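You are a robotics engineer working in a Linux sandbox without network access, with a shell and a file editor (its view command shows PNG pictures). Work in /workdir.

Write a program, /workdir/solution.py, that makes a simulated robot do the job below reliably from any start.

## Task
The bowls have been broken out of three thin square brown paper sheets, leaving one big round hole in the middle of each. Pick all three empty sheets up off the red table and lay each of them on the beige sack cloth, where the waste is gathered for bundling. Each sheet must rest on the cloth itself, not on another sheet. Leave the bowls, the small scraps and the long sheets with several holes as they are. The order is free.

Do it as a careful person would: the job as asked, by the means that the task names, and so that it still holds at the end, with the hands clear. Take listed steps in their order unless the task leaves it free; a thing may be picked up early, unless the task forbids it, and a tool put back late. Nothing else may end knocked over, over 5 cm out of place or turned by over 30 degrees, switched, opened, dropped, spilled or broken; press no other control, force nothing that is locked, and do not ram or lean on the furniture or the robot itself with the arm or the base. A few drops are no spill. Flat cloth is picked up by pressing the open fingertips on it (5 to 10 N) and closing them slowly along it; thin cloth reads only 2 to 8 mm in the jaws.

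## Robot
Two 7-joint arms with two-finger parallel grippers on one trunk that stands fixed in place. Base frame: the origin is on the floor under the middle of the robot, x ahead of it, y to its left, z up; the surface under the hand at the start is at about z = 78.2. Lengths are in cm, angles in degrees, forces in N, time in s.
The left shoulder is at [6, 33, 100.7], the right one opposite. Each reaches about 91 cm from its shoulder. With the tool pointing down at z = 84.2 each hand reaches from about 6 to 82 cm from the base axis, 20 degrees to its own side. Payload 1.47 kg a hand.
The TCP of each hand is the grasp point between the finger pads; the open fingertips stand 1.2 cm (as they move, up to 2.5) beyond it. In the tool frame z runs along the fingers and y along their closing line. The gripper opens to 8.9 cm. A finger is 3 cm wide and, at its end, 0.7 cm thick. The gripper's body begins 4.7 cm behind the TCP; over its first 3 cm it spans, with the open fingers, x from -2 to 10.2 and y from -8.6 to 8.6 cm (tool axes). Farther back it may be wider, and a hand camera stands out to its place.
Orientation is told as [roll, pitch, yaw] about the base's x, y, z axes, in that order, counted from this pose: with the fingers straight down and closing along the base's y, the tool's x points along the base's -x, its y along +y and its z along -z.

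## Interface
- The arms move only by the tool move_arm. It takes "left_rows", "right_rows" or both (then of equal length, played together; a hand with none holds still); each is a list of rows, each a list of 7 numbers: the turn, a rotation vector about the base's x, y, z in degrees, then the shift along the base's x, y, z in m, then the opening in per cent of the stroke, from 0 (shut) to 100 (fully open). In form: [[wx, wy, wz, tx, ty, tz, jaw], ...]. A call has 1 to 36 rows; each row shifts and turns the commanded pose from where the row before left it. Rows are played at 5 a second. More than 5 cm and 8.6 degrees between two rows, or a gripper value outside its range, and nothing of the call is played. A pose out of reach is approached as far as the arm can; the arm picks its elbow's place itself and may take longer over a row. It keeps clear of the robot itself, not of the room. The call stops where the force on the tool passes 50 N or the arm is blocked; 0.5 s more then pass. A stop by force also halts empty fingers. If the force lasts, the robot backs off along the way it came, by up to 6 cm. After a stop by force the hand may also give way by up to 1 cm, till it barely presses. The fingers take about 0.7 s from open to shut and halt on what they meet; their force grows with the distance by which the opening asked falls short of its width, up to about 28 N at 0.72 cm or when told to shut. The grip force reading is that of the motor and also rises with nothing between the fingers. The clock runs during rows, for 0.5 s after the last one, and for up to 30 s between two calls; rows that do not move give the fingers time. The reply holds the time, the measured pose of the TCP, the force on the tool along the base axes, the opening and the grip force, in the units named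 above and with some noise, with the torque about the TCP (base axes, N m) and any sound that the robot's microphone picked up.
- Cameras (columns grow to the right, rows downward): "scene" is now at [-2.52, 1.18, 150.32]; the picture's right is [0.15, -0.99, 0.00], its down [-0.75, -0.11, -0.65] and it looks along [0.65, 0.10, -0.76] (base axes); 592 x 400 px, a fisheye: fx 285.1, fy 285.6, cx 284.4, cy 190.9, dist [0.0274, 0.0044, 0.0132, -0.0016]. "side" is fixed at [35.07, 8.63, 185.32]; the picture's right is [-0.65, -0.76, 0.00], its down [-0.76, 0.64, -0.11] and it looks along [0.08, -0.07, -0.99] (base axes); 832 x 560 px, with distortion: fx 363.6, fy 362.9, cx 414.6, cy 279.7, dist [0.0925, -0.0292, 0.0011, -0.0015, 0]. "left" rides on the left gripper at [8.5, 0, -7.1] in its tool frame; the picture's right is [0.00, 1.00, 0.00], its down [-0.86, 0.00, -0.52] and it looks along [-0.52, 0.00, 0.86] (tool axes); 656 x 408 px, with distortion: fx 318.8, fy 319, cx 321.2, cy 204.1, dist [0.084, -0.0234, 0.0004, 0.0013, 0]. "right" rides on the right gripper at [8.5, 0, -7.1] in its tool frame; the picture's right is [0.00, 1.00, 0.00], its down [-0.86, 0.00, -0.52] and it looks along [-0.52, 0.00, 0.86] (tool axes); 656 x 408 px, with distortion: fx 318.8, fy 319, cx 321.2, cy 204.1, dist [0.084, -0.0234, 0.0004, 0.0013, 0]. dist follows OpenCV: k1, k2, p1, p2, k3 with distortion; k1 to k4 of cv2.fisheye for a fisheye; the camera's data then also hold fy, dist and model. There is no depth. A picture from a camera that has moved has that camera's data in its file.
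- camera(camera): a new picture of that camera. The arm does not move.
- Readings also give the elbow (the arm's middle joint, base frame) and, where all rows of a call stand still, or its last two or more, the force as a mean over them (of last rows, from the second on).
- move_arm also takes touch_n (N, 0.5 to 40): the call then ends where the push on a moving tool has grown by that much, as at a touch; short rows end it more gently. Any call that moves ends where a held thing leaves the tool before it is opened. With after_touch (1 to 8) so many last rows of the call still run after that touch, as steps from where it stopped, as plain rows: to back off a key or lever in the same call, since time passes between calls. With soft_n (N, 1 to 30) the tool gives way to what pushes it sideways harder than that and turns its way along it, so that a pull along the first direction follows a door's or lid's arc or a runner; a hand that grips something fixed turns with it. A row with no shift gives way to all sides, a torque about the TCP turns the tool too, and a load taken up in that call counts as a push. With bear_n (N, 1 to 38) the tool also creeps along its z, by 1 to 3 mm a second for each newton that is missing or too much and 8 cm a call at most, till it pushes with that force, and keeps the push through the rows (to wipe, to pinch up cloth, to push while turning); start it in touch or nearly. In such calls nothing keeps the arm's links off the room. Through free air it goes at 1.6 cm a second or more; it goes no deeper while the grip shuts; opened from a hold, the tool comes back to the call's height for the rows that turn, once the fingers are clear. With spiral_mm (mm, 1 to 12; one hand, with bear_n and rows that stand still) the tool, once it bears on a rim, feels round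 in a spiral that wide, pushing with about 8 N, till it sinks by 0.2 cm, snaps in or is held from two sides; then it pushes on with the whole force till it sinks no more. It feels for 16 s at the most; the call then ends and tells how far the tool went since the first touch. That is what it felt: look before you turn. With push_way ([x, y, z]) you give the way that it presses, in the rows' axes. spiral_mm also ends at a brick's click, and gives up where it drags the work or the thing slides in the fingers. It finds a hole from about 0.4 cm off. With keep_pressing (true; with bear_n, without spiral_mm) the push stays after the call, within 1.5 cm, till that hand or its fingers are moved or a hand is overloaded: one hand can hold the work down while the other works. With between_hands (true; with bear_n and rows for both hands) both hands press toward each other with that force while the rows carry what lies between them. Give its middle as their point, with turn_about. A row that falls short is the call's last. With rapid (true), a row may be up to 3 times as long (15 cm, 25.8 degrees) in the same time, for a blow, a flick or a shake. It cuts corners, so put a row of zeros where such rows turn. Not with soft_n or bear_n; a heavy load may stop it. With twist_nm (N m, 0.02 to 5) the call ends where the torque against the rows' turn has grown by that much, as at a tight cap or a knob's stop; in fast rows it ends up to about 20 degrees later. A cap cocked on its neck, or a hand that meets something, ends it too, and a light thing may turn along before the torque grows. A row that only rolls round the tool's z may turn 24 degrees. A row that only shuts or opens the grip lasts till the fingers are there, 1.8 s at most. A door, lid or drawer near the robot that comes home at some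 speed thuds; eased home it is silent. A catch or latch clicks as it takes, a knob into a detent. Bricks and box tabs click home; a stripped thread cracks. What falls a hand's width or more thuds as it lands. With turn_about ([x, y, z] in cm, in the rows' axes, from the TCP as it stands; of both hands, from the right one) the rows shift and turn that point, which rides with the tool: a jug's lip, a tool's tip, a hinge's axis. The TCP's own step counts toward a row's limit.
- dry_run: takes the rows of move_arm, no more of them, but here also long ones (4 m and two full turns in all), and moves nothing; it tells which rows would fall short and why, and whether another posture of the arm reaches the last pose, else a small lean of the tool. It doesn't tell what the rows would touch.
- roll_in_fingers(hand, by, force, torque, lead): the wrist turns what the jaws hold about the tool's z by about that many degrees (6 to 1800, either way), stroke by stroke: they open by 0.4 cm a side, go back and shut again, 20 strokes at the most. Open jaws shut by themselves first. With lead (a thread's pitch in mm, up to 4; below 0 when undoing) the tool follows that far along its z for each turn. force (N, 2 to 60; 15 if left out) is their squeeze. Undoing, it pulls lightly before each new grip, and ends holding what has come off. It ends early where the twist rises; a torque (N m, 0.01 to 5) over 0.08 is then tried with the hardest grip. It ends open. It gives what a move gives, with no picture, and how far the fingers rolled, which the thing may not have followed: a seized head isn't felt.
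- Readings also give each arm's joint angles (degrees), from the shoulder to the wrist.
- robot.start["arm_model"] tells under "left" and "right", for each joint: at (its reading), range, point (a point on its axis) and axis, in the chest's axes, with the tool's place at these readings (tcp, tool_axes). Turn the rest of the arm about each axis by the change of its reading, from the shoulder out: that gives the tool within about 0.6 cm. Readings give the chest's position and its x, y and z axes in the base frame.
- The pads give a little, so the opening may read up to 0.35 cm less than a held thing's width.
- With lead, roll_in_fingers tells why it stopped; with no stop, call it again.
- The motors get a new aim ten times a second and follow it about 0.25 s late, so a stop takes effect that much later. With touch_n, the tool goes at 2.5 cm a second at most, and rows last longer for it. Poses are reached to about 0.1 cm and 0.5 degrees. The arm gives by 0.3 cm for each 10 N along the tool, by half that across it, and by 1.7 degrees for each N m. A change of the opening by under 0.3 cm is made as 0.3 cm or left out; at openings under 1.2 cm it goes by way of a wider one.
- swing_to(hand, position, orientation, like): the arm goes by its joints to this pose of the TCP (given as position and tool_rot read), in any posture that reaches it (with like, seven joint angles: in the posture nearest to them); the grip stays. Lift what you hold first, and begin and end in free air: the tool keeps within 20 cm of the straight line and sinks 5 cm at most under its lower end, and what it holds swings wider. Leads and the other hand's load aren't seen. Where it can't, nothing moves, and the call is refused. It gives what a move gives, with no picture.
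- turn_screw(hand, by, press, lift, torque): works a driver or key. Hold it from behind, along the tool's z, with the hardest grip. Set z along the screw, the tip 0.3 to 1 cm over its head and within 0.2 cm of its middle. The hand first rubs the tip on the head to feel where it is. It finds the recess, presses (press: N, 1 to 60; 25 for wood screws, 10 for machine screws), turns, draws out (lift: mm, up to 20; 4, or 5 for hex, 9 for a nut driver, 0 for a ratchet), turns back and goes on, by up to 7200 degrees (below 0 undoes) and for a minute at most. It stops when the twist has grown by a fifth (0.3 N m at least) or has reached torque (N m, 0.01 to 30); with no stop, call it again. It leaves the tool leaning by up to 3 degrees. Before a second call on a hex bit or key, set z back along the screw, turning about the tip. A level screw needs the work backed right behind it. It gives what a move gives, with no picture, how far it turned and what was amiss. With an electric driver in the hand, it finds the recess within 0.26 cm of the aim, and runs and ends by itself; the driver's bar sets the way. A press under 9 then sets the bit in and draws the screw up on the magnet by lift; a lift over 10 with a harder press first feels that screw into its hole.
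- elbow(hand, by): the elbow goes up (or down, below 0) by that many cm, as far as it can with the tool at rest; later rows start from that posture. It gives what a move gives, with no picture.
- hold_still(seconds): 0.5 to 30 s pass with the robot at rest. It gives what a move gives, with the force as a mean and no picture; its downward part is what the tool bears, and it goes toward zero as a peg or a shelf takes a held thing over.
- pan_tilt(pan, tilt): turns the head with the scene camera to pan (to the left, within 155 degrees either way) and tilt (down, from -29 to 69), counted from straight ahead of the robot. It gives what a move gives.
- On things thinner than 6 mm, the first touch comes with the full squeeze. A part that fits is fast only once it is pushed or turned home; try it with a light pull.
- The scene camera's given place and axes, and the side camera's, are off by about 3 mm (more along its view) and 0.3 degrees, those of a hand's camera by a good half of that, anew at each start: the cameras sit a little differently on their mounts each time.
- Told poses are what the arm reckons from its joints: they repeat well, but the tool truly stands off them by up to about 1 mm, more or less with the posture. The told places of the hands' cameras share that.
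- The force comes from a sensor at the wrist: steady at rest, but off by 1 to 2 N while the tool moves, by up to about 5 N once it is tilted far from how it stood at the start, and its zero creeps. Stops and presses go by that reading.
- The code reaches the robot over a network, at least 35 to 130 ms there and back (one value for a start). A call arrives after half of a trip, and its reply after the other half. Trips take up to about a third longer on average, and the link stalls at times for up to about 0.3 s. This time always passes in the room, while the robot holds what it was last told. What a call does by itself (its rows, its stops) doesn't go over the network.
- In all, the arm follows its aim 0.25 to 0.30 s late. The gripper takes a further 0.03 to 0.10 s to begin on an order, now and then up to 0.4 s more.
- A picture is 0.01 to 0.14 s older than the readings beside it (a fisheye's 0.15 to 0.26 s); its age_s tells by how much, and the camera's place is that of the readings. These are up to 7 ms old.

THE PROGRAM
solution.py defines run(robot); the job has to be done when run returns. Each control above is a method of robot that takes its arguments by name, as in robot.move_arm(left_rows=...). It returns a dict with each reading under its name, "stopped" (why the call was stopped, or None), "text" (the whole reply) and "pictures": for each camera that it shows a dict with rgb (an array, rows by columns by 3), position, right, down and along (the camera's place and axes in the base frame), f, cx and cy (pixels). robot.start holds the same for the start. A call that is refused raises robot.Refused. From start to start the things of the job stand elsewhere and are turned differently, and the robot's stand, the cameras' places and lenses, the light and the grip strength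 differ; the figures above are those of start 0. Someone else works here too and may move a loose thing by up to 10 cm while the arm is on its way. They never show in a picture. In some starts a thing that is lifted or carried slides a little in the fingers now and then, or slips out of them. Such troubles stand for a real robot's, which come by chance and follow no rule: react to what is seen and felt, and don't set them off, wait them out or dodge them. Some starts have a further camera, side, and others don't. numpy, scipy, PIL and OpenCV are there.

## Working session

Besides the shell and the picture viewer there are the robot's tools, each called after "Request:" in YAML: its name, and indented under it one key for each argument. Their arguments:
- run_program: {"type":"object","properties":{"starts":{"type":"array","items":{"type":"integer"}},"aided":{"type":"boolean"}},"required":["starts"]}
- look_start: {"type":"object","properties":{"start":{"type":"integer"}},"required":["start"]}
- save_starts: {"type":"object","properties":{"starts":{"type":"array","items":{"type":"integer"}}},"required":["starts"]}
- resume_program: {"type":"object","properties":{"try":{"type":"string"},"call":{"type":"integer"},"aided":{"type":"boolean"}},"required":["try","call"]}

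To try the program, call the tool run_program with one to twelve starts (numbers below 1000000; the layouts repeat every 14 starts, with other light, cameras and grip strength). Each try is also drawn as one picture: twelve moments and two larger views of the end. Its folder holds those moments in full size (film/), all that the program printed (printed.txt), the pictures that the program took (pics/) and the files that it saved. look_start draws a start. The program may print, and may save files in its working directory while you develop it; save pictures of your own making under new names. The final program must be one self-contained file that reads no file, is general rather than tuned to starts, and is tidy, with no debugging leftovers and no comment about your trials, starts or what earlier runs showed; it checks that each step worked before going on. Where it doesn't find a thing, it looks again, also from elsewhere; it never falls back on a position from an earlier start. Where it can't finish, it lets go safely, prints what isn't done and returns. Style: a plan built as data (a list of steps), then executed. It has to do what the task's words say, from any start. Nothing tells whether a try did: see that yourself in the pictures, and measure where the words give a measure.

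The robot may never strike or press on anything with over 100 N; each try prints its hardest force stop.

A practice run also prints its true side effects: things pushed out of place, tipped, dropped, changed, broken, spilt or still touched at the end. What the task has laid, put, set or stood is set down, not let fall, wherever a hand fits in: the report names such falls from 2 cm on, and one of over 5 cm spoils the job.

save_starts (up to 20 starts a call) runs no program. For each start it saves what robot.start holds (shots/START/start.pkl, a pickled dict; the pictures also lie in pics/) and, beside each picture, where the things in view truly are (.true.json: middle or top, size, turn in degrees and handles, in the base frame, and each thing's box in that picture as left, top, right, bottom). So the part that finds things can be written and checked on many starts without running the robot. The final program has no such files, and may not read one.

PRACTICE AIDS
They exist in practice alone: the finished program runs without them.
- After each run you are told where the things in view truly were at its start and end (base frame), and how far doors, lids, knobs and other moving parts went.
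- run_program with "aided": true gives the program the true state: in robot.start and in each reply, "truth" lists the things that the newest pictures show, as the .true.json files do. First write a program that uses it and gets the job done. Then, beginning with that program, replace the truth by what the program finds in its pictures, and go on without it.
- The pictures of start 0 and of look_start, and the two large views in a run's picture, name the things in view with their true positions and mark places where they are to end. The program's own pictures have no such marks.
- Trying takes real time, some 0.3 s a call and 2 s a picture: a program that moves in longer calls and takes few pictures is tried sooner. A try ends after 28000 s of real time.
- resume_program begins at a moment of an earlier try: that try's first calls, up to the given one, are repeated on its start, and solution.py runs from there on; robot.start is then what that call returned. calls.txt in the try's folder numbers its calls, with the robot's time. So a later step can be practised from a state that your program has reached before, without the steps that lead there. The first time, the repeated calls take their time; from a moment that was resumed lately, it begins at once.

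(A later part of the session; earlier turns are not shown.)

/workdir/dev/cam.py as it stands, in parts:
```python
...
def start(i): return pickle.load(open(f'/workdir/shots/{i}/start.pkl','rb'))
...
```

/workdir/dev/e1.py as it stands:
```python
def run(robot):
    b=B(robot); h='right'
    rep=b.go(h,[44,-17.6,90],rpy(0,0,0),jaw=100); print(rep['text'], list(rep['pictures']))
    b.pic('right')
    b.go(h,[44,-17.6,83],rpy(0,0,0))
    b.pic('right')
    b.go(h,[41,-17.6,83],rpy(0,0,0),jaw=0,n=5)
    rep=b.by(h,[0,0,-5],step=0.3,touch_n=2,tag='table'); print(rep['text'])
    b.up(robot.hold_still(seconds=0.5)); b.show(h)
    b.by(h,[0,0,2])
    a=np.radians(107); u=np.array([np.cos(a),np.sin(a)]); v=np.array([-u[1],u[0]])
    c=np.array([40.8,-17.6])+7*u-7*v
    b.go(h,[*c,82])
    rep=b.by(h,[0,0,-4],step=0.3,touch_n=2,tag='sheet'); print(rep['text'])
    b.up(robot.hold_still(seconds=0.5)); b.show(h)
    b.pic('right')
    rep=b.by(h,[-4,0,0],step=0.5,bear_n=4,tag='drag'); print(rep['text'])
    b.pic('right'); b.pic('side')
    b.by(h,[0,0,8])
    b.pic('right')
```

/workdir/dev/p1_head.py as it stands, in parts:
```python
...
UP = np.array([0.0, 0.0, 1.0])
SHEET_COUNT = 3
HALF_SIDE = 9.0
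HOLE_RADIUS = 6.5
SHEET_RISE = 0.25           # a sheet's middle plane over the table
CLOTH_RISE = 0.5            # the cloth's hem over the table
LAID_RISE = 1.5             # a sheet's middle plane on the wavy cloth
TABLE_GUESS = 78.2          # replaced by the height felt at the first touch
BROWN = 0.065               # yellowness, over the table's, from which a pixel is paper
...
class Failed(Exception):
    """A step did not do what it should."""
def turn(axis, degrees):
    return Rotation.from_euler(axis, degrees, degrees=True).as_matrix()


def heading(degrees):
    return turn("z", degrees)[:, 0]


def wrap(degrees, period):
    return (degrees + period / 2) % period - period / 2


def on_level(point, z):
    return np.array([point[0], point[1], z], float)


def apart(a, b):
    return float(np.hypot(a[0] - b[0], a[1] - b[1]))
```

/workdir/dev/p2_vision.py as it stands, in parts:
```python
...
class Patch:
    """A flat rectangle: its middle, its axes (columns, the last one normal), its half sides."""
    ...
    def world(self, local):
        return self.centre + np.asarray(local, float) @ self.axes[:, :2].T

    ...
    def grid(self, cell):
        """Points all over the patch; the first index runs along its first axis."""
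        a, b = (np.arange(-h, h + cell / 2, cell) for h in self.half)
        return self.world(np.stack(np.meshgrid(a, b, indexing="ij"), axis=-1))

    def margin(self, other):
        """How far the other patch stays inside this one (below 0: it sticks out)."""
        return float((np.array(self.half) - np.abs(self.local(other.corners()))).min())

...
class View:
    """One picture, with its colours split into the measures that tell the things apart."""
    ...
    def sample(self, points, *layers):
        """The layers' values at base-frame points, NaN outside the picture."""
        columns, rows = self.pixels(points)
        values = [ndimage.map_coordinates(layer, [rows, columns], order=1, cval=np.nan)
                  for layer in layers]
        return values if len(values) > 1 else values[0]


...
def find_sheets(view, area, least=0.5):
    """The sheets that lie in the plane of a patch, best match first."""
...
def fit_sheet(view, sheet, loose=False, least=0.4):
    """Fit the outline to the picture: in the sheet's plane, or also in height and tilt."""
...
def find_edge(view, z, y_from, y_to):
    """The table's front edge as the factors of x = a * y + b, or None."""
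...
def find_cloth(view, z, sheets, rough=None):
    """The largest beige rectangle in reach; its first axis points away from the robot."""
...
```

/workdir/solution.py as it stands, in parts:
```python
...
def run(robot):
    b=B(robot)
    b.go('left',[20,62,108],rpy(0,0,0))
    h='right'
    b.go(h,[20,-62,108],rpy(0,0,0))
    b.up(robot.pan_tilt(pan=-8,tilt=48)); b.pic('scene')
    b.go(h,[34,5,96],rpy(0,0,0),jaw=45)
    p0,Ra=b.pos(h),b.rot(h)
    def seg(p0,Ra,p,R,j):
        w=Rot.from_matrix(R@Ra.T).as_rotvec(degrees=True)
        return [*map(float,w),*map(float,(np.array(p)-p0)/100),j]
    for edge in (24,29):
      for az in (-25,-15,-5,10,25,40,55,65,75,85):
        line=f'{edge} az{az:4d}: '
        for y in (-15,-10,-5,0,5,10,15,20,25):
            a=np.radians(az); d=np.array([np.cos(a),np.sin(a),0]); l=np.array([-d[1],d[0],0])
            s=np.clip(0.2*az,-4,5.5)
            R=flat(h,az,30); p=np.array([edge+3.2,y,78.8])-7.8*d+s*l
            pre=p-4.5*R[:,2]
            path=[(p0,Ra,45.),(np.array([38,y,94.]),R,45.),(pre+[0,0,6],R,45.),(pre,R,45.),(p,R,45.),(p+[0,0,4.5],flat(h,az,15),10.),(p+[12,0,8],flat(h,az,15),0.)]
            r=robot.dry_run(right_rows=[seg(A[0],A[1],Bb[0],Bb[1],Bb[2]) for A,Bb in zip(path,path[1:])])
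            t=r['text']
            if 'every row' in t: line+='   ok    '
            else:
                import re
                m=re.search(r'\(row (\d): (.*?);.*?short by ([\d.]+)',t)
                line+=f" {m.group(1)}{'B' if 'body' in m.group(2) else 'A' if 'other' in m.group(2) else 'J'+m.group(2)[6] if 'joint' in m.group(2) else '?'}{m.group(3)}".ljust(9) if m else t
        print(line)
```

Request:
run_program:
  starts: [1]

```text
start 1: the program ran to its end; ended at 21 s after 185 calls; force stops 0; side effects: none; picture: runs/007_start1/film.png
truly, at the start (base frame, cm): pressed paper sheet middle [33.8, 31.7, 78.5], turned 104.0 degrees; sack cloth middle [75.7, -25.9, 79.0], its own corners [[64.3, 5.0, 78.3], [49.2, -39.8, 78.5], [86.3, -57.5, 79.4], [102.5, -9.9, 78.8]], 94% lying open; pressed paper sheet middle [33.0, 2.6, 78.4], turned -79.0 degrees; pressed paper sheet middle [35.4, -47.0, 78.5], turned -60.0 degrees; paper offcut middle [56.3, 21.8, 78.7], turned -89.0 degrees; paper offcut middle [59.6, 19.4, 78.5], turned -86.0 degrees; paper offcut middle [60.1, 23.7, 78.7], turned -90.0 degrees; long paper trimming middle [58.6, 26.0, 79.2], its own corners [[51.8, 31.6, 79.0], [55.0, 27.0, 79.6], [66.0, 21.0, 78.5], [52.9, 32.5, 78.9]], 100% lying open; paper offcut middle [55.2, 27.3, 78.5], turned -90.0 degrees; paper offcut middle [58.4, 27.4, 78.9], turned -89.0 degrees; paper offcut middle [57.4, 28.0, 78.7], turned -90.0 degrees; paper offcut middle [65.4, 26.3, 80.6], turned -90.0 degrees; paper offcut middle [57.0, 31.6, 80.9], turned -99.0 degrees; paper offcut middle [56.6, 32.9, 78.4], turned -90.0 degrees; long paper trimming middle [69.6, 32.7, 81.6], its own corners [[68.2, 39.4, 80.7], [65.4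, 28.7, 81.7], [71.2, 27.4, 82.0], [70.9, 36.2, 81.4]], 100% lying open; foil paper bowl middle [65.9, 36.2, 79.9], turned -60.0 degrees
truly, at the end (base frame, cm): pressed paper sheet middle [33.8, 31.7, 78.5], turned 104.0 degrees; sack cloth middle [75.7, -25.9, 79.0], its own corners [[64.3, 5.0, 78.3], [49.2, -39.8, 78.5], [86.3, -57.5, 79.4], [102.5, -9.9, 78.8]], 94% lying open; pressed paper sheet middle [33.0, 2.6, 78.4], turned -79.0 degrees; pressed paper sheet middle [35.4, -47.0, 78.5], turned -60.0 degrees; kitchen scale tare button middle [29.4, 68.5, 80.1], slid to -0.0 (shut 0.0, open 0.2); paper offcut middle [56.3, 21.8, 78.7], turned -89.0 degrees; paper offcut middle [59.6, 19.4, 78.5], turned -86.0 degrees; paper offcut middle [55.2, 27.3, 78.5], turned -90.0 degrees; paper offcut middle [60.1, 23.7, 78.7], turned -90.0 degrees; kitchen scale middle [38.0, 74.0, 79.1], turned -90.0 degrees; long paper trimming middle [58.6, 26.0, 79.2], its own corners [[51.8, 31.6, 79.0], [55.0, 27.0, 79.6], [66.0, 21.0, 78.5], [52.9, 32.5, 78.9]], 100% lying open; paper offcut middle [57.4, 28.0, 78.7], turned -90.0 degrees; paper offcut middle [58.4, 27.4, 78.9], turned -89.0 degrees; paper offcut middle [57.0, 31.6, 80.9], turned -99.0 degrees; paper offcut middle [56.6, 32.9, 78.4], turned -90.0 degrees; paper offcut middle [65.4, 26.3, 80.6], turned -90.0 degrees
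truly, parts that move: kitchen scale tare button slides from 0 (shut) to 2 (open) mm: -0 at the start, -0 to -0 on the way, -0 at the end
 t 4.0 left [20.04, 62.11, 107.92] [-0.2, 0.0, -0.1] F [0.1, -0.1, -0.1] T [0.0, 0.01, 0.0] w 8.89 0.1 q [58.3, -92.8, -33.1, 116.7, -58.3, 140.2, -171.3] stop None
 t 7.6 right [20.09, -61.91, 108.04] [0.0, 0.0, 0.0] F [0.0, 0.3, 0.1] T [-0.05, 0.0, -0.01] w 8.89 0.2 q [57.6, -92.0, -33.4, 117.0, -57.8, 139.4, -171.4] stop None
 t 13.2 right [33.91, 4.96, 95.95] [0.0, 0.0, -0.1] F [-0.1, 0.1, 0.1] T [-0.01, -0.01, 0.0] w 4.0 0.0 q [106.0, 1.3, -52.7, 117.3, 1.2, 61.9, -127.1] stop None
24 az -25:    ok     2B1.8    2B0.9      ok       ok     2A8.5    2A17.7   2A21.4   2A23.8  
24 az -15:    ok     2B1.3    2B2.8    2B1.5      ok       ok     2A10.6   2A19.9   2A22.7  
24 az  -5:    ok       ok     2B2.4    2B2.9    2B0.7      ok       ok     2B13.9   2B21.1  
24 az  10:  2B17.8     ok       ok     2B1.9    2B2.7      ok       ok     2A6.7    2A11.9  
24 az  25:  2B17.8   2B13.3     ok       ok     2B0.5    2B2.0      ok     2A5.4    2A10.4  
24 az  40:  2J424.1  2J120.9  2B18.1     ok       ok       ok       ok       ok     4B3.4   
24 az  55:  2B15.4   2J418.6  2J417.7  2J413.9  2B5.1    2J112.6    ok       ok       ok    
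24 az  65:  2B18.6   2B11.1   2J413.6  2J412.0  2J42.4   2J13.6     ok       ok       ok    
24 az  75:  2J210.0  2B14.1   2J410.4  2J47.5   2J45.5   2B0.4    4J13.2     ok       ok    
24 az  85:  2B4.2    2J23.4   2B8.4    2J44.8   2B2.2      ok       ok       ok       ok    
29 az -25:    ok       ok       ok       ok       ok     2A3.9    2A13.4   2A16.8   2A19.1  
29 az -15:    ok       ok       ok       ok       ok       ok     2A6.3    2A15.3   2A18.0  
29 az  -5:    ok       ok       ok       ok       ok       ok       ok     2B9.4    2B16.5  
29 az  10:  2J412.8    ok       ok       ok       ok       ok       ok     2B0.7    2A7.1   
29 az  25:  2B14.4   2B8.2      ok       ok       ok       ok       ok       ok     2A5.3   
29 az  40:  2J419.4  2J116.1  2B13.5     ok       ok       ok       ok       ok       ok    
29 az  55:  2B10.5   2J414.0  2J413.1  2J44.0   2J42.0   2J16.9     ok       ok       ok    
29 az  65:  2B14.0   2B4.9    2J45.8   2J43.5   2B2.4      ok       ok       ok       ok    
29 az  75:  3B3.9    2B9.2    2J45.8   2B3.2    2B1.4      ok       ok       ok       ok    
29 az  85:    ok       ok     2B1.8    3B4.0      ok       ok       ok       ok       ok
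```

```bash
cd /workdir/dev; cat > p3_arms.py <<'E'
# ---------------------------------------------------------------------------- moving

STROKE = 8.87
OPEN_TIP = 1.2              # how far the open fingertips stand beyond the TCP
NARROW_TIP = 2.35           # the same with the jaws nearly shut
DOWN = np.diag([-1.0, 1.0, -1.0])


@dataclass
class Pose:
    """Where a hand is to be: its TCP, its tool axes (columns) and its opening."""
    position: np.ndarray
    axes: np.ndarray
    opening: float

    def shifted(self, shift):
        return Pose(self.position + shift, self.axes, self.opening)


def upright(position):
    return Pose(np.array(position, float), DOWN, STROKE)


def lying(azimuth, pitch):
    """Tool axes with one finger over the other, pointing along azimuth and down by pitch."""
    return turn("z", azimuth) @ turn("y", pitch - 90) @ turn("z", -90) @ DOWN


def rows_between(start, end, step, step_turn):
    spin = Rotation.from_matrix(end.axes @ start.axes.T).as_rotvec(degrees=True)
    shift = end.position - start.position
    count = int(max(np.linalg.norm(shift) / step, np.linalg.norm(spin) / step_turn)) + 1
    openings = np.linspace(start.opening, end.opening, count + 1)[1:]
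    return [[float(v) for v in (*spin / count, *shift / count / 100, min(100, 100 * o / STROKE))]
            for o in openings]


class Arms:
    """The robot's controls in terms of poses, with the newest readings."""

    def __init__(self, robot):
        self.robot = robot
        self.reading = dict(robot.start)
        self.opening = {hand: self.width(hand) for hand in ("left", "right")}

    def call(self, control, **arguments):
        try:
            reply = getattr(self.robot, control)(**arguments)
        except self.robot.Refused as refusal:
            raise Failed(f"{control} was refused: {refusal}") from refusal
        self.reading.update(reply)
        return reply

    def view(self, camera):
        return View(self.call("camera", camera=camera)["pictures"][camera])

    def width(self, hand):
        return self.reading[f"{hand}_gripper_width"]

    def pose(self, hand):
        return Pose(np.array(self.reading[f"{hand}_position"], float),
                    turn("xyz", self.reading[f"{hand}_tool_rot"]) @ DOWN, self.opening[hand])

    def rows(self, hand, path, step, step_turn):
        return [row for start, end in zip([self.pose(hand), *path], path)
                for row in rows_between(start, end, step, step_turn)]

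    def play(self, hand, path, step=4.0, step_turn=7.0, **options):
        """Go along a path of poses; returns why the hand was stopped, or None."""
        rows = self.rows(hand, path, step, step_turn)
        for first in range(0, len(rows), 36):
            part = rows[first:first + 36]
            stopped = self.call("move_arm", **{f"{hand}_rows": part}, **options)["stopped"]
            self.opening[hand] = part[-1][-1] * STROKE / 100
            if stopped:
                return stopped
        return None

    def is_at(self, hand, goal, within=0.6):
        now = self.pose(hand)
        off = Rotation.from_matrix(goal.axes @ now.axes.T).magnitude()
        return np.linalg.norm(goal.position - now.position) < within and np.degrees(off) < 3

    def move(self, hand, *path, **options):
        """Go along a path, and fail unless the hand gets to its end."""
        stopped = self.play(hand, path, **options)
        if not stopped and not self.is_at(hand, path[-1]):
            stopped = self.play(hand, path[-1:], **options)
        if stopped or not self.is_at(hand, path[-1]):
            raise Failed(f"the {hand} hand did not get there: {stopped or 'out of reach'}")

    def can_reach(self, hand, path):
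        rows = self.rows(hand, path, 400.0, 360.0)
        return "every row is in reach" in self.call("dry_run", **{f"{hand}_rows": rows})["text"]

    def touch_down(self, hand, lowest, sure_below):
        """Sink until the hand touches; a stop above sure_below counts once it repeats."""
        for _ in range(5):
            before = self.pose(hand)
            goal = Pose(on_level(before.position, lowest), before.axes, before.opening)
            if not self.play(hand, [goal], step=0.3, touch_n=2.5):
                return False
            z = self.pose(hand).position[2]
            if z < sure_below or before.position[2] - z < 0.2:
                break
        return True


E
cat > p4_job.py <<'E'
# ---------------------------------------------------------------------------- planning

PARK = {"left": upright([18, 60, 108]), "right": upright([18, -60, 108])}
HEAD_AIMS = [(-6, 48), (14, 48), (-28, 45), (-6, 62)]
SHOULDER = {"left": np.array([6.0, 33.0]), "right": np.array([6.0, -33.0])}

LOOK_HEIGHT = 19.0          # of the TCP over the table, to measure one sheet
HOLD_BACK = 3.3             # a slid sheet's middle stays this far inside the edge
HOLE_PLAY = 3.4             # how far open fingers go in the hole before the sheet follows
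BITE = 3.2                  # how far the fingers reach over the sheet
ENTRY_PITCH, CARRY_PITCH, LAY_PITCH, LEAVE_PITCH = 30.0, 15.0, 20.0, 36.0
ENTRY_OPENING = 4.0
CARRY_HEIGHT = 4.2          # of the sheet's far edge over the table
HELD_WIDTH = 0.04           # shut jaws read more than this on a sheet
WANTED_GAP, WANTED_MARGIN = 3.0, 1.0
ROUNDS = 14


@dataclass
class Hold:
    """How a sheet lies in the right hand: its middle from the TCP, and its turn."""
    ahead: float
    left: float
    yaw: float

    def sheet(self, tool):
        plane = np.array([tool.axes[:, 2], tool.axes[:, 0], tool.axes[:, 1]]).T
        return Patch(tool.position + plane @ [self.ahead, self.left, 0],
                     plane @ turn("z", self.yaw))

    def tool(self, middle, yaw, height, slope, pitch=None, opening=0.0):
        """The hand's pose for a sheet that would lie at middle and yaw if let down flat.

        The far edge is at the given height, and the sheet rises from it by slope. In open
        jaws the near edge lies on the lower finger.
        """
        azimuth = yaw - self.yaw
        way, side = heading(azimuth), heading(azimuth + 90)
        half = HALF_SIDE * np.abs(heading(self.yaw)).sum()
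        far = on_level(middle, height) + half * way - self.left * side
        near = far - 2 * half * (turn("z", azimuth) @ turn("y", slope))[:, 0]
        axes = lying(azimuth, slope if pitch is None else pitch)
        position = near + (half - self.ahead) * axes[:, 2] + opening / 2 * axes[:, 1]
        return Pose(position, axes, opening)


def slack(pitch, slope):
    """The opening at which a sheet lies loosely between fingers that are steeper than it."""
    return BITE * np.sin(np.radians(pitch - slope)) + 1.2


def grips(sheet, edge):
    """The ways to take an overhanging sheet by a side, likeliest first: (yaw, hold)."""
    options = []
    for yaw in wrap(sheet.yaw, 90) + np.array([0.0, 90.0]):
        for offset in (0.0, 3.0, -3.0, 5.5, -5.5):
            hold = Hold(HALF_SIDE - BITE + NARROW_TIP, -offset, 0.0)
            tips = [sheet.centre + (BITE - HALF_SIDE) * heading(yaw) + s * heading(yaw + 90)
                    for s in (offset - 1.5, offset + 1.5)]
            clearance = min(np.polyval(edge, tip[1]) - tip[0] for tip in tips)
            if -30 < yaw < 88 and clearance > 1.0:
                cost = abs(offset - 0.15 * yaw) + 0.1 * abs(yaw - 25)
                options.append((cost, yaw, hold))
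    return [option[1:] for option in sorted(options, key=lambda option: option[0])]


def grip_paths(sheet, yaw, hold, stand_off=4.5):
    """The hand's way to the overhang, onto it, and up until the sheet lies along the pads."""
    z = sheet.centre[2]
    entry = hold.tool(sheet.centre, yaw, z, 0.0, ENTRY_PITCH, ENTRY_OPENING)
    entry = entry.shifted(-0.85 * UP)
    before = entry.shifted(-stand_off * entry.axes[:, 2])
    staging = Pose(np.array([sheet.centre[0] + 8, sheet.centre[1], z + 16]), entry.axes,
                   ENTRY_OPENING)
    lift = []
    for share in (0.0, 0.35, 0.7, 1.0):
        slope, pitch = share * CARRY_PITCH, ENTRY_PITCH + share * (CARRY_PITCH - ENTRY_PITCH)
        lift.append(hold.tool(sheet.centre, yaw, z + 0.3, slope, pitch, slack(pitch, slope)))
    return [staging, before.shifted(6 * UP)], [before, entry], lift


def slide_route(sheet, spot):
    """Where the sheet's middle goes: to a point behind the spot, then straight out to it."""
    if abs(sheet.centre[1] - spot[1]) < 0.7 and sheet.centre[0] > spot[0]:
        return [spot]
    return [on_level([max(spot[0] + 4.5, min(sheet.centre[0], spot[0] + 9)), spot[1]], spot[2]),
            spot]


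def route_gap(sheet, route, others):
    """The least gap to other sheets on a route, apart from the gap that it starts with."""
    stops = [sheet.centre, *route]
    places = np.concatenate([np.linspace(a, b, 12) for a, b in zip(stops, stops[1:])])
    return min((min(Patch(place, sheet.axes).gap(other) for place in places)
                + max(0.0, 1.5 - sheet.gap(other)) for other in others), default=np.inf)


def lies_well(sheet, cloth, others):
    return cloth.margin(sheet) > -2.0 and all(sheet.gap(other) > 0.0 for other in others)


def choose_place(cloth, laid):
    """A free place in a quarter of the cloth, the far ones first so that the hand has room."""
    inset = np.array(cloth.half) - HALF_SIDE - WANTED_MARGIN
    inset = np.minimum(inset, HALF_SIDE + WANTED_GAP)
    nudges = [np.array([a, b]) for a in np.arange(-2, 6.1, 0.5) for b in np.arange(-3, 4.1, 0.5)]

    def room(place):
        gap = min((place.gap(sheet) for sheet in laid), default=np.inf)
        return min(gap / WANTED_GAP, (cloth.margin(place) + 2) / (WANTED_MARGIN + 2), 1.0)

    options = []
    for rank, quarter in enumerate([(1, -1), (-1, -1), (-1, 1), (1, 1)]):
        for nudge in nudges:
            place = Patch(cloth.world((inset - nudge) * quarter), cloth.axes)
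            score = min(room(place), 0.5) * 10 + room(place) - 0.6 * rank
            options.append((score - 0.01 * np.abs(nudge).sum(), place))
    place = max(options, key=lambda option: option[0])[1]
    return place if room(place) > 0.2 else None


# ---------------------------------------------------------------------------- doing

class Job:
    """What is known of the table, and the steps that a plan is made of."""

    def __init__(self, robot):
        self.arms = Arms(robot)
        self.table = TABLE_GUESS
        self.table_felt = False
        self.edge = None
        self.cloth = None
        self.laid, self.waiting = [], []
        self.sheet = None       # the one being worked on, as last measured
        self.hold = None        # set while it is between the fingers

    # -- looking

    def park(self, hand):
        now, goal = self.arms.pose(hand), PARK[hand]
        if not self.arms.is_at(hand, goal):
            rise = max(0.0, self.table + 17 - now.position[2])
            self.arms.move(hand, now.shifted(rise * UP), goal)

    def table_area(self):
        return Patch(np.array([62.0, 0.0, self.table + SHEET_RISE]), np.eye(3), (48, 78))

    def look_from_head(self):
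        """Find the edge, the cloth and the sheets, turning the head while any is missing."""
        sheets, cloth = [], None
        for pan, tilt in HEAD_AIMS:
            if np.abs(np.subtract(self.arms.reading["head pan, tilt"], (pan, tilt))).max() > 1:
                self.arms.call("pan_tilt", pan=pan, tilt=tilt)
                self.arms.call("hold_still", seconds=0.5)
            view = self.arms.view("scene")
            for rough in find_sheets(view, self.table_area(), least=0.4):
                sheet = fit_sheet(view, rough, least=0.3)
                if sheet and all(apart(sheet.centre, known.centre) > 6 for known in sheets):
                    sheets.append(sheet)
            if self.edge is None:
                self.edge = find_edge(view, self.table, -50, 50)
            cloth = cloth or find_cloth(view, self.table + CLOTH_RISE, sheets)
            if len(sheets) >= SHEET_COUNT and cloth and self.edge is not None:
                break
        return sheets, cloth

    def look_at_cloth(self, rough):
        """Measure the cloth and the sheets on it with the right hand's camera."""
        for back, height in ((27, 40), (32, 34)):
            spot = on_level(rough.centre - [back, 0, 0], self.table + height)
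            out = spot[:2] - SHOULDER["right"]
            spot[:2] = SHOULDER["right"] + out * min(1.0, 52 / np.linalg.norm(out))
            self.arms.move("right", upright(spot))
            view = self.arms.view("right")
            area = Patch(on_level(rough.centre, self.table + LAID_RISE), np.eye(3), (42, 45))
            fits = [fit_sheet(view, sheet, loose=True, least=0.3)
                    for sheet in find_sheets(view, area, least=0.4)]
            sheets = [sheet for sheet in fits if sheet]
            flat = [Patch(sheet.centre, turn("z", sheet.yaw)) for sheet in sheets]
            cloth = find_cloth(view, self.table + CLOTH_RISE, flat, rough)
            if cloth:
                return cloth, sheets
        return None, []

    def survey(self):
        """Find everything anew, and sort the sheets into those laid and those waiting."""
        self.park("left")
        self.park("right")
        sheets, rough = self.look_from_head()
        rough = rough or self.cloth
        if rough is None or self.edge is None:
            raise Failed("the cloth or the table's edge is not to be seen")
        self.cloth, closer = self.look_at_cloth(rough)
        if self.cloth is None:
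            raise Failed("the cloth is not where the head saw it")
        sheets = closer + [s for s in sheets if all(apart(s.centre, c.centre) > 7 for c in closer)]
        self.laid, self.waiting = [], []
        for sheet in sheets:
            done = lies_well(sheet, self.cloth, [s for s in sheets if s is not sheet])
            (self.laid if done else self.waiting).append(sheet)

    def measure_sheet(self, hand, within):
        """Measure the sheet from the camera of a hand that stands over it."""
        view = self.arms.view(hand)
        area = Patch(on_level(self.sheet.centre, self.table + SHEET_RISE), np.eye(3), (24, 24))
        found = [s for s in find_sheets(view, area) if apart(s.centre, self.sheet.centre) < within]
        sheet = fit_sheet(view, found[0]) if found else None
        if sheet is None:
            raise Failed("the sheet is not where it was")
        self.sheet = sheet
        return view

    def check_sheet(self, hand):
        """Fail unless a close camera still shows paper, and none in the hole, where it was."""
        view = self.arms.view(hand)
        points = self.sheet.grid(0.5).reshape(-1, 3)
        local = self.sheet.local(points)
        radius, box = np.linalg.norm(local, axis=1), np.abs(local).max(1)
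        yellow, light = view.sample(points, view.yellow, view.light)
        seen = light > 90
        paper = yellow[seen & (radius > HOLE_RADIUS + 0.6) & (box < HALF_SIDE - 0.6)] > BROWN
        hole = yellow[seen & (radius < HOLE_RADIUS - 0.8)] > BROWN
        if len(paper) < 20 or paper.mean() < 0.75 or hole.sum() > 0.12 * len(hole):
            raise Failed("the sheet has moved")

    def over_sheet(self):
        return upright(on_level(self.sheet.centre + [2, 0, 0], self.table + LOOK_HEIGHT))

    # -- planning

    def find_grip(self, sheet, lead_in=(), stand_off=4.5):
        """The first grip on a sheet at the edge that the right arm can carry out."""
        for yaw, hold in grips(sheet, self.edge):
            approach, insert, lift = grip_paths(sheet, yaw, hold, stand_off)
            if self.arms.can_reach("right", [*lead_in, *approach, *insert, lift[-1]]):
                return yaw, hold
        return None

    def choose_slide(self):
        """The waiting sheet and the spot on the edge with the shortest clear slide."""
        options = []
        for sheet in self.waiting:
            others = [other for other in self.waiting if other is not sheet]
            for y in {*np.arange(-6.0, 24.1, 3.0), float(np.clip(sheet.centre[1], -6, 24))}:
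                spot = np.array([np.polyval(self.edge, y) + HOLD_BACK, y, self.table + SHEET_RISE])
                crowding = max(0.0, 1.5 - route_gap(sheet, slide_route(sheet, spot), others))
                options.append((apart(sheet.centre, spot) + 40 * crowding, sheet, spot))
        for _, sheet, spot in sorted(options, key=lambda option: option[0]):
            there = Patch(spot, turn("z", sheet.yaw))
            if self.find_grip(there, [upright(spot + [2, 0, LOOK_HEIGHT])], stand_off=6.0):
                return sheet, spot
        raise Failed("no spot on the edge where the hand can take a sheet")

    def make_plan(self):
        """The steps that bring one more sheet onto the cloth."""
        place = choose_place(self.cloth, self.laid)
        if place is None:
            raise Failed("no free place on the cloth")
        sheet, spot = self.choose_slide()
        hand = "right" if apart(sheet.centre, SHOULDER["right"]) < 58 else "left"
        other = "left" if hand == "right" else "right"
        return [
            (self.park, {"hand": other}),
            (self.enter_hole, {"hand": hand, "sheet": sheet}),
            (self.slide, {"hand": hand, "spot": spot}),
            (self.park, {"hand": "left"}),
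            (self.take, {}),
            (self.inspect, {}),
            (self.carry, {"place": place}),
            (self.lay, {"place": place}),
        ]

    # -- steps

    def enter_hole(self, hand, sheet):
        """Set the open fingertips on the table inside the sheet's hole."""
        self.sheet = sheet
        self.arms.move(hand, self.over_sheet())
        self.measure_sheet(hand, within=3.0)
        touch = self.table + OPEN_TIP
        self.arms.move(hand, upright(on_level(self.sheet.centre, touch + 5)),
                       upright(on_level(self.sheet.centre, touch + 1.5)), step=3.0)
        self.check_sheet(hand)
        sure_below = touch + 0.2 if self.table_felt else -np.inf
        if not self.arms.touch_down(hand, touch - 2.0, sure_below):
            raise Failed("no table under the fingers")
        self.check_sheet(hand)
        self.table, self.table_felt = self.arms.pose(hand).position[2] - OPEN_TIP, True

    def slide(self, hand, spot):
        """Draw the sheet by its hole until it hangs over the edge, and measure it there."""
        z = self.arms.pose(hand).position[2]
        *behind, end = [upright(on_level(p, z)) for p in slide_route(self.sheet, spot)]
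        end = end.shifted([-HOLE_PLAY, 0, 0])
        stopped = self.arms.play(hand, [*behind, end], step=1.2, bear_n=3.0)
        if stopped:
            raise Failed(f"the slide was stopped: {stopped}")
        free = self.arms.pose(hand).shifted([1.2, 0, 0])
        self.arms.play(hand, [free, free.shifted(2 * UP)], step=1.0)
        self.sheet = Patch(spot, self.sheet.axes)
        self.arms.move(hand, self.over_sheet())
        view = self.measure_sheet(hand, within=4.0)
        edge = find_edge(view, self.table, spot[1] - 25, spot[1] + 25)
        if edge is not None:
            self.edge = self.edge + [0, np.polyval(edge - self.edge, spot[1])]

    def take(self):
        """Put a finger under the overhang, raise it until it lies along the pads, and shut."""
        grip = self.find_grip(self.sheet)
        if grip is None:
            raise Failed("the overhang cannot be gripped where it lies")
        yaw, hold = grip
        approach, insert, lift = grip_paths(self.sheet, yaw, hold)
        self.arms.move("right", *approach)
        self.check_sheet("right")
        self.arms.move("right", insert[0], step=2.0)
        self.hold = hold
        self.arms.move("right", insert[1], step=1.0)
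        self.arms.move("right", *lift, step=0.8, step_turn=2.5)
        shut = hold.tool(self.sheet.centre, yaw, self.sheet.centre[2] + 1.0, CARRY_PITCH)
        self.arms.move("right", Pose(shut.position, shut.axes, lift[-1].opening))
        self.arms.move("right", shut)
        self.check_held()
        self.carry_to(self.sheet.centre + [1.5, 0, 0], yaw, CARRY_PITCH)

    def check_held(self):
        if self.arms.width("right") < HELD_WIDTH:
            self.hold = None
            raise Failed("there is no sheet in the jaws")

    def carry_to(self, middle, yaw, slope):
        goal = self.hold.tool(middle, yaw, self.table + CARRY_HEIGHT, slope)
        self.arms.move("right", goal, step=2.5, step_turn=5.0)
        self.check_held()

    def inspect(self):
        """Show the held sheet to the head, and measure how it lies in the fingers."""
        self.carry_to([np.polyval(self.edge, 4.0) + 16, 4.0], 0.0, CARRY_PITCH)
        self.arms.call("hold_still", seconds=0.5)
        view, tool = self.arms.view("scene"), self.arms.pose("right")
        plane = Hold(0.0, 0.0, 0.0).sheet(tool)
        area = Patch(self.hold.sheet(tool).centre, plane.axes, (20, 20))
        found = [s for s in find_sheets(view, area, least=0.35) if apart(s.centre, area.centre) < 6]
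        sheet = fit_sheet(view, found[0], least=0.3) if found else None
        if sheet:
            turned = plane.axes.T @ sheet.axes[:, 0]
            self.hold = Hold(*plane.local(sheet.centre),
                             wrap(np.degrees(np.arctan2(turned[1], turned[0])), 90))

    def carry(self, place):
        self.carry_to(place.centre, place.yaw, LAY_PITCH)

    def lay(self, place):
        """Set the far edge down, lower the near edge on the lower finger, and draw it out."""
        hold, middle, yaw = self.hold, place.centre, place.yaw
        far = self.table + 1.0
        self.arms.move("right", hold.tool(middle, yaw, far, LAY_PITCH), step=0.7)
        lowering = [hold.tool(middle, yaw, far, slope, pitch, slack(pitch, slope))
                    for slope, pitch in ((LAY_PITCH, LAY_PITCH), (14, 29), (9, LEAVE_PITCH))]
        self.hold = None
        self.arms.play("right", lowering, step=0.7, step_turn=2.5)
        tip = NARROW_TIP * np.sin(np.radians(LEAVE_PITCH)) + lowering[-1].opening / 2
        self.arms.touch_down("right", self.table + tip, self.table + tip + 1.5)
        low, back = self.arms.pose("right").shifted(0.3 * UP), -heading(yaw - hold.yaw)
        clear = low.shifted(4.5 * back + 1.2 * UP)
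        self.arms.play("right", [low, clear], step=0.6)
        self.arms.move("right", clear.shifted(3 * back + 10 * UP))

    def let_go(self):
        """After a failed step: leave no sheet in the air, and lift both hands clear."""
        self.hold = None
        for hand in ("left", "right"):
            now = self.arms.pose(hand)
            if now.position[2] < self.table + 15:
                self.arms.play(hand, [now.shifted(-5 * now.axes[:, 2]),
                                      now.shifted(-5 * now.axes[:, 2] + 10 * UP)], step=2.0)


def run(robot):
    job = Job(robot)
    for _ in range(ROUNDS):
        try:
            job.survey()
            if len(job.laid) >= SHEET_COUNT:
                print("All three sheets lie on the cloth, side by side.")
                return
            if not job.waiting:
                raise Failed("a sheet is not to be seen")
            for step, arguments in job.make_plan():
                step(**arguments)
        except Failed as trouble:
            print(f"Looking again: {trouble}")
            job.let_go()
    print(f"Not done: only {len(job.laid)} of {SHEET_COUNT} sheets lie on the cloth.")
E
cat > p9_debug.py <<'E'


# ======================= development tracing (not part of the final program)
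import functools
def _fmt(v):
    if isinstance(v,Patch):
        t=np.degrees(np.arccos(np.clip(v.axes[2,2],-1,1)))
        return f'P({v.centre[0]:.1f},{v.centre[1]:.1f},{v.centre[2]:.1f} y{v.yaw:.0f} t{t:.0f}'+(f' h{v.half[0]:.1f},{v.half[1]:.1f}' if v.half[0]!=HALF_SIDE else '')+')'
    if isinstance(v,Hold): return f'H({v.ahead:.1f},{v.left:.1f},{v.yaw:.0f})'
    if isinstance(v,(list,tuple)): return '['+' '.join(map(_fmt,v))+']'
    if isinstance(v,np.ndarray): return str(v.round(2).tolist())
    if isinstance(v,float): return f'{v:.1f}'
    return str(v)
_last={'t':None}
_call=Arms.call
def _c(self,control,**a):
    r=_call(self,control,**a)
    if control=='camera' and 'truth' in r:
        s=sorted({(tuple(t['centre']),t.get('yaw'),t.get('tilt')) for t in r['truth'] if 'pressed' in t['name']})
        c=[t['centre'] for t in r['truth'] if 'sack' in t['name']][:1]
        if (s,c)!=_last['t']: print('      TRUTH',a['camera'],s,c)
        _last['t']=(s,c)
    if control=='move_arm':
        h='left' if 'left_rows' in a else 'right'
        st=r['stopped']
        if st and 'changed by as much' in st: st='touch'
        snd=[l for l in r['text'].split('\n') if 'sound' in l.lower() or 'thud' in l.lower() or 'heard' in l.lower()]
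        print(f"      . {r['clock']} {h[0]} {r[h+'_position']} {r[h+'_tool_rot']} F{r[h+'_force']} w{r[h+'_gripper_width']} q{[round(x) for x in r[h+'_joint angles']]} {st or ''} {snd or ''}")
    if control=='dry_run': _last['dry']=_last.get('dry',0)+1
    return r
Arms.call=_c
def _wrap(name):
    f=getattr(Job,name)
    @functools.wraps(f)
    def g(self,*a,**k):
        r=f(self,*a,**k)
        extra={'survey':lambda:f'laid {_fmt(self.laid)} waiting {_fmt(self.waiting)} cloth {_fmt(self.cloth)} edge {_fmt(self.edge)} gaps {[round(p.gap(q),1) for i,p in enumerate(self.laid) for q in self.laid[:i]]} margins {[round(self.cloth.margin(p),1) for p in self.laid]}',
               'measure_sheet':lambda:_fmt(self.sheet),'slide':lambda:_fmt(self.edge),'inspect':lambda:_fmt(self.hold),'enter_hole':lambda:f'table {self.table:.2f}'}.get(name,lambda:'')()
        print(f"{self.arms.reading['clock']:6.1f} {name} {_fmt(list(k.values()))} -> {'' if r is None or isinstance(r,View) else _fmt(r)} {extra} dry={_last.get('dry',0)}")
        return r
    setattr(Job,name,g)
for _n in TRACED if 'TRACED' in globals() else ('survey','look_from_head','measure_sheet','choose_slide','enter_hole','slide','take','inspect','carry','lay'): _wrap(_n)
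E
cat > build.sh <<'E'
#!/bin/sh
cd /workdir/dev
if [ "$1" = final ]; then cat p1_head.py p2_vision.py p3_arms.py p4_job.py > ../solution.py
else cat p1_head.py p2_vision.py p3_arms.py p4_job.py p9_debug.py $2 > ../solution.py; fi
python3 -c "import ast;ast.parse(open('/workdir/solution.py').read())"
E
chmod +x build.sh; ./build.sh; cd ..; python3 -c "
from solution import *
print(lying(0,30).round(2))
s=Patch(np.array([32.3,10,78.45]),turn('z',0))
for y,h in grips(s,np.array([0,29.])): print(y,h)
y,h=grips(s,np.array([0,29.]))[0]
for P in grip_paths(s,y,h):
    for p in P: print(p.position.round(2),round(p.opening,2),p.axes[:,2].round(2))
"
```

```text
[[-0.    0.5   0.87]
 [ 1.    0.    0.  ]
 [-0.    0.87 -0.5 ]]
0.0 Hold(ahead=8.15, left=-0.0, yaw=0.0)
0.0 Hold(ahead=8.15, left=-3.0, yaw=0.0)
0.0 Hold(ahead=8.15, left=3.0, yaw=0.0)
0.0 Hold(ahead=8.15, left=-5.5, yaw=0.0)
0.0 Hold(ahead=8.15, left=5.5, yaw=0.0)
[40.3  10.   94.45] 4.0 [ 0.87  0.   -0.5 ]
[21.14 10.   87.16] 4.0 [ 0.87  0.   -0.5 ]
[21.14 10.   81.16] 4.0 [ 0.87  0.   -0.5 ]
[25.04 10.   78.91] 4.0 [ 0.87  0.   -0.5 ]
[24.74 10.   79.54] 2.8 [ 0.87  0.   -0.5 ]
[24.62 10.   81.07] 2.27 [ 0.91  0.   -0.42]
[24.69 10.   82.55] 1.7 [ 0.94  0.   -0.33]
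[24.89 10.   83.77] 1.2 [ 0.97  0.   -0.26]
```

```bash
cd /workdir/dev; python3 - <<'E'
s=open('p4_job.py').read()
s=s.replace('''        shut = hold.tool(self.sheet.centre, yaw, self.sheet.centre[2] + 1.0, CARRY_PITCH)
        self.arms.move("right", Pose(shut.position, shut.axes, lift[-1].opening))
        self.arms.move("right", shut)
''','''        self.arms.set_jaws("right", 0.0)
''')
s=s.replace('''        lowering = [hold.tool(middle, yaw, far, slope, pitch, slack(pitch, slope))
                    for slope, pitch in ((LAY_PITCH, LAY_PITCH), (14, 29), (9, LEAVE_PITCH))]
        self.hold = None
''','''        lowering = [hold.tool(middle, yaw, far, slope, pitch, slack(pitch, slope))
                    for slope, pitch in ((14, 29), (9, LEAVE_PITCH))]
        self.arms.set_jaws("right", slack(LAY_PITCH, LAY_PITCH))
        self.hold = None
''')
open('p4_job.py','w').write(s)
s=open('p3_arms.py').read()
s=s.replace('''    def can_reach(''','''    def set_jaws(self, hand, opening):
        self.opening[hand] = opening
        self.call("move_arm", **{f"{hand}_rows": [[0.0] * 6 + [100 * opening / STROKE]]})

    def can_reach(''')
open('p3_arms.py','w').write(s)
E
./build.sh
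```

```text
(no output)
```

Request:
run_program:
  starts: [0]
  aided: true

```text
start 0: the program ran to its end; ended at 163 s after 89 calls; force stops 0; side effects: none; picture: runs/008_start0/film.png
truly, at the start (base frame, cm): pressed paper sheet middle [36.5, 29.0, 78.5], turned -10.0 degrees; sack cloth middle [80.7, -20.9, 79.0], its own corners [[69.3, 10.0, 78.3], [54.2, -34.8, 78.5], [91.3, -52.5, 79.4], [107.5, -4.9, 78.8]], 94% lying open; pressed paper sheet middle [37.7, 7.7, 78.4], turned -177.0 degrees; pressed paper sheet middle [40.8, -17.6, 78.5], turned 107.0 degrees; paper offcut middle [61.3, 26.8, 78.7], turned -89.0 degrees; paper offcut middle [60.2, 32.3, 78.5], turned -90.0 degrees; paper offcut middle [64.6, 24.4, 78.5], turned -86.0 degrees; long paper trimming middle [63.6, 31.0, 79.2], its own corners [[56.8, 36.6, 79.0], [60.0, 32.0, 79.6], [71.0, 26.0, 78.5], [57.9, 37.5, 78.9]], 100% lying open; paper offcut middle [65.1, 28.7, 78.7], turned -90.0 degrees; paper offcut middle [62.4, 33.0, 78.7], turned -90.0 degrees; paper offcut middle [63.4, 32.4, 78.9], turned -89.0 degrees; paper offcut middle [62.0, 36.6, 80.9], turned -99.0 degrees; paper offcut middle [61.6, 37.9, 78.4], turned -90.0 degrees; paper offcut middle [70.4, 31.3, 80.6], turned -90.0 degrees; long paper trimming middle [74.6, 37.7, 81.6], its own corners [[73.2, 44.4, 80.7], [70.4, 33.7, 81.7], [76.2, 32.4, 82.0], [75.9, 41.2, 81.4]], 100% lying open; foil paper bowl middle [70.9, 41.2, 79.9], turned -60.0 degrees
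truly, at the end (base frame, cm): pressed paper sheet middle [36.5, 29.0, 78.5], turned -10.0 degrees; sack cloth middle [80.5, -21.0, 78.9], its own corners [[69.3, 10.0, 78.3], [53.7, -35.3, 78.5], [91.1, -52.6, 78.8], [107.5, -4.9, 78.8]], 95% lying open; pressed paper sheet middle [86.9, -36.0, 79.7], turned 165.0 degrees; pressed paper sheet middle [40.8, -17.6, 78.5], turned 107.0 degrees; kitchen scale tare button middle [34.4, 73.5, 80.1], slid to -0.0 (shut 0.0, open 0.2); kitchen scale middle [43.0, 79.0, 79.1], turned -90.0 degrees
truly, parts that move: kitchen scale tare button slides from 0 (shut) to 2 (open) mm: -0 at the start, -0 to -0 on the way, -0 at the end
.9] [-0.2, -0.9, -0.1] F[0.4, 0.0, 0.1] w8.87 q[-157, -10, 150, 76, -175, -94, -5]  
Looking again: the right hand did not get there: out of reach
      . 135.5 r [18.03, -60.0, 108.07] [0.0, -0.2, -0.2] F[0.3, 0.3, 0.3] w8.87 q[-108, -8, 36, 105, -175, -81, -72]  
 135.5 look_from_head [] -> [[P(36.1,29.4,78.5 y-10 t0) P(40.6,-17.5,78.5 y16 t0) P(88.4,-36.1,78.5 y-13 t0)] P(80.6,-20.7,78.7 y-21 t0 h20.1,25.3)]  dry=2
      . 139.7 r [41.17, -34.48, 114.62] [0.0, 0.2, 0.0] F[0.3, 0.2, 0.2] w8.87 q[-151, -10, 141, 78, -174, -95, -8]  
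      . 140.6 r [41.72, -33.66, 114.79] [-0.1, -0.3, 0.0] F[0.5, 0.0, 0.0] w8.87 q[-158, -10, 152, 76, -175, -95, -6]  
Looking again: the right hand did not get there: out of reach
      . 143.5 r [18.02, -59.96, 108.02] [0.2, -0.1, 0.1] F[0.6, 0.0, 0.4] w8.87 q[-106, -8, 35, 105, -175, -81, -72]  
 143.5 look_from_head [] -> [[P(36.1,29.4,78.5 y-10 t0) P(40.6,-17.6,78.5 y16 t0) P(88.4,-36.1,78.5 y-13 t0)] P(80.5,-20.8,78.7 y-21 t0 h20.3,25.2)]  dry=2
      . 147.2 r [41.95, -33.43, 114.97] [0.1, -0.9, 0.0] F[0.5, -0.2, 0.4] w8.87 q[-158, -10, 151, 76, -175, -95, -6]  
      . 148.0 r [42.31, -32.88, 115.11] [0.0, -1.4, 0.0] F[0.6, 0.3, 0.2] w8.87 q[-157, -11, 151, 75, -175, -95, -5]  
Looking again: the right hand did not get there: out of reach
      . 151.0 r [17.95, -59.98, 107.99] [0.0, -0.1, 0.1] F[0.4, 0.3, 0.1] w8.87 q[-107, -8, 36, 105, -175, -81, -72]  
 151.0 look_from_head [] -> [[P(36.2,29.4,78.5 y-10 t0) P(40.6,-17.5,78.5 y16 t0) P(88.4,-36.1,78.5 y-13 t0)] P(80.5,-20.8,78.7 y-21 t0 h20.3,25.2)]  dry=2
      . 154.4 r [41.1, -34.45, 114.63] [-0.1, 0.2, -0.2] F[0.4, 0.1, -0.1] w8.87 q[-149, -10, 139, 78, -174, -95, -9]  
      . 155.3 r [41.68, -33.59, 114.85] [-0.2, -0.3, -0.1] F[0.1, -0.1, 0.1] w8.87 q[-158, -10, 151, 76, -175, -95, -5]  
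Looking again: the right hand did not get there: out of reach
      . 158.2 r [17.95, -60.0, 108.07] [0.1, -0.5, 0.1] F[0.3, 0.3, -0.3] w8.87 q[-106, -8, 34, 105, -175, -81, -72]  
 158.2 look_from_head [] -> [[P(36.2,29.4,78.5 y-10 t0) P(40.6,-17.5,78.5 y16 t0) P(88.3,-36.1,78.5 y-12 t0)] P(80.5,-20.8,78.7 y-21 t0 h20.2,25.2)]  dry=2
      . 162.0 r [41.93, -33.45, 114.94] [0.2, -0.9, 0.0] F[0.1, 0.2, 0.1] w8.87 q[-159, -10, 153, 76, -175, -95, -5]  
      . 162.8 r [42.53, -32.59, 115.14] [0.1, -1.4, 0.0] F[0.1, 0.2, -0.1] w8.87 q[-158, -11, 152, 74, -175, -95, -4]  
Looking again: the right hand did not get there: out of reach
Not done: only 0 of 3 sheets lie on the cloth.
```

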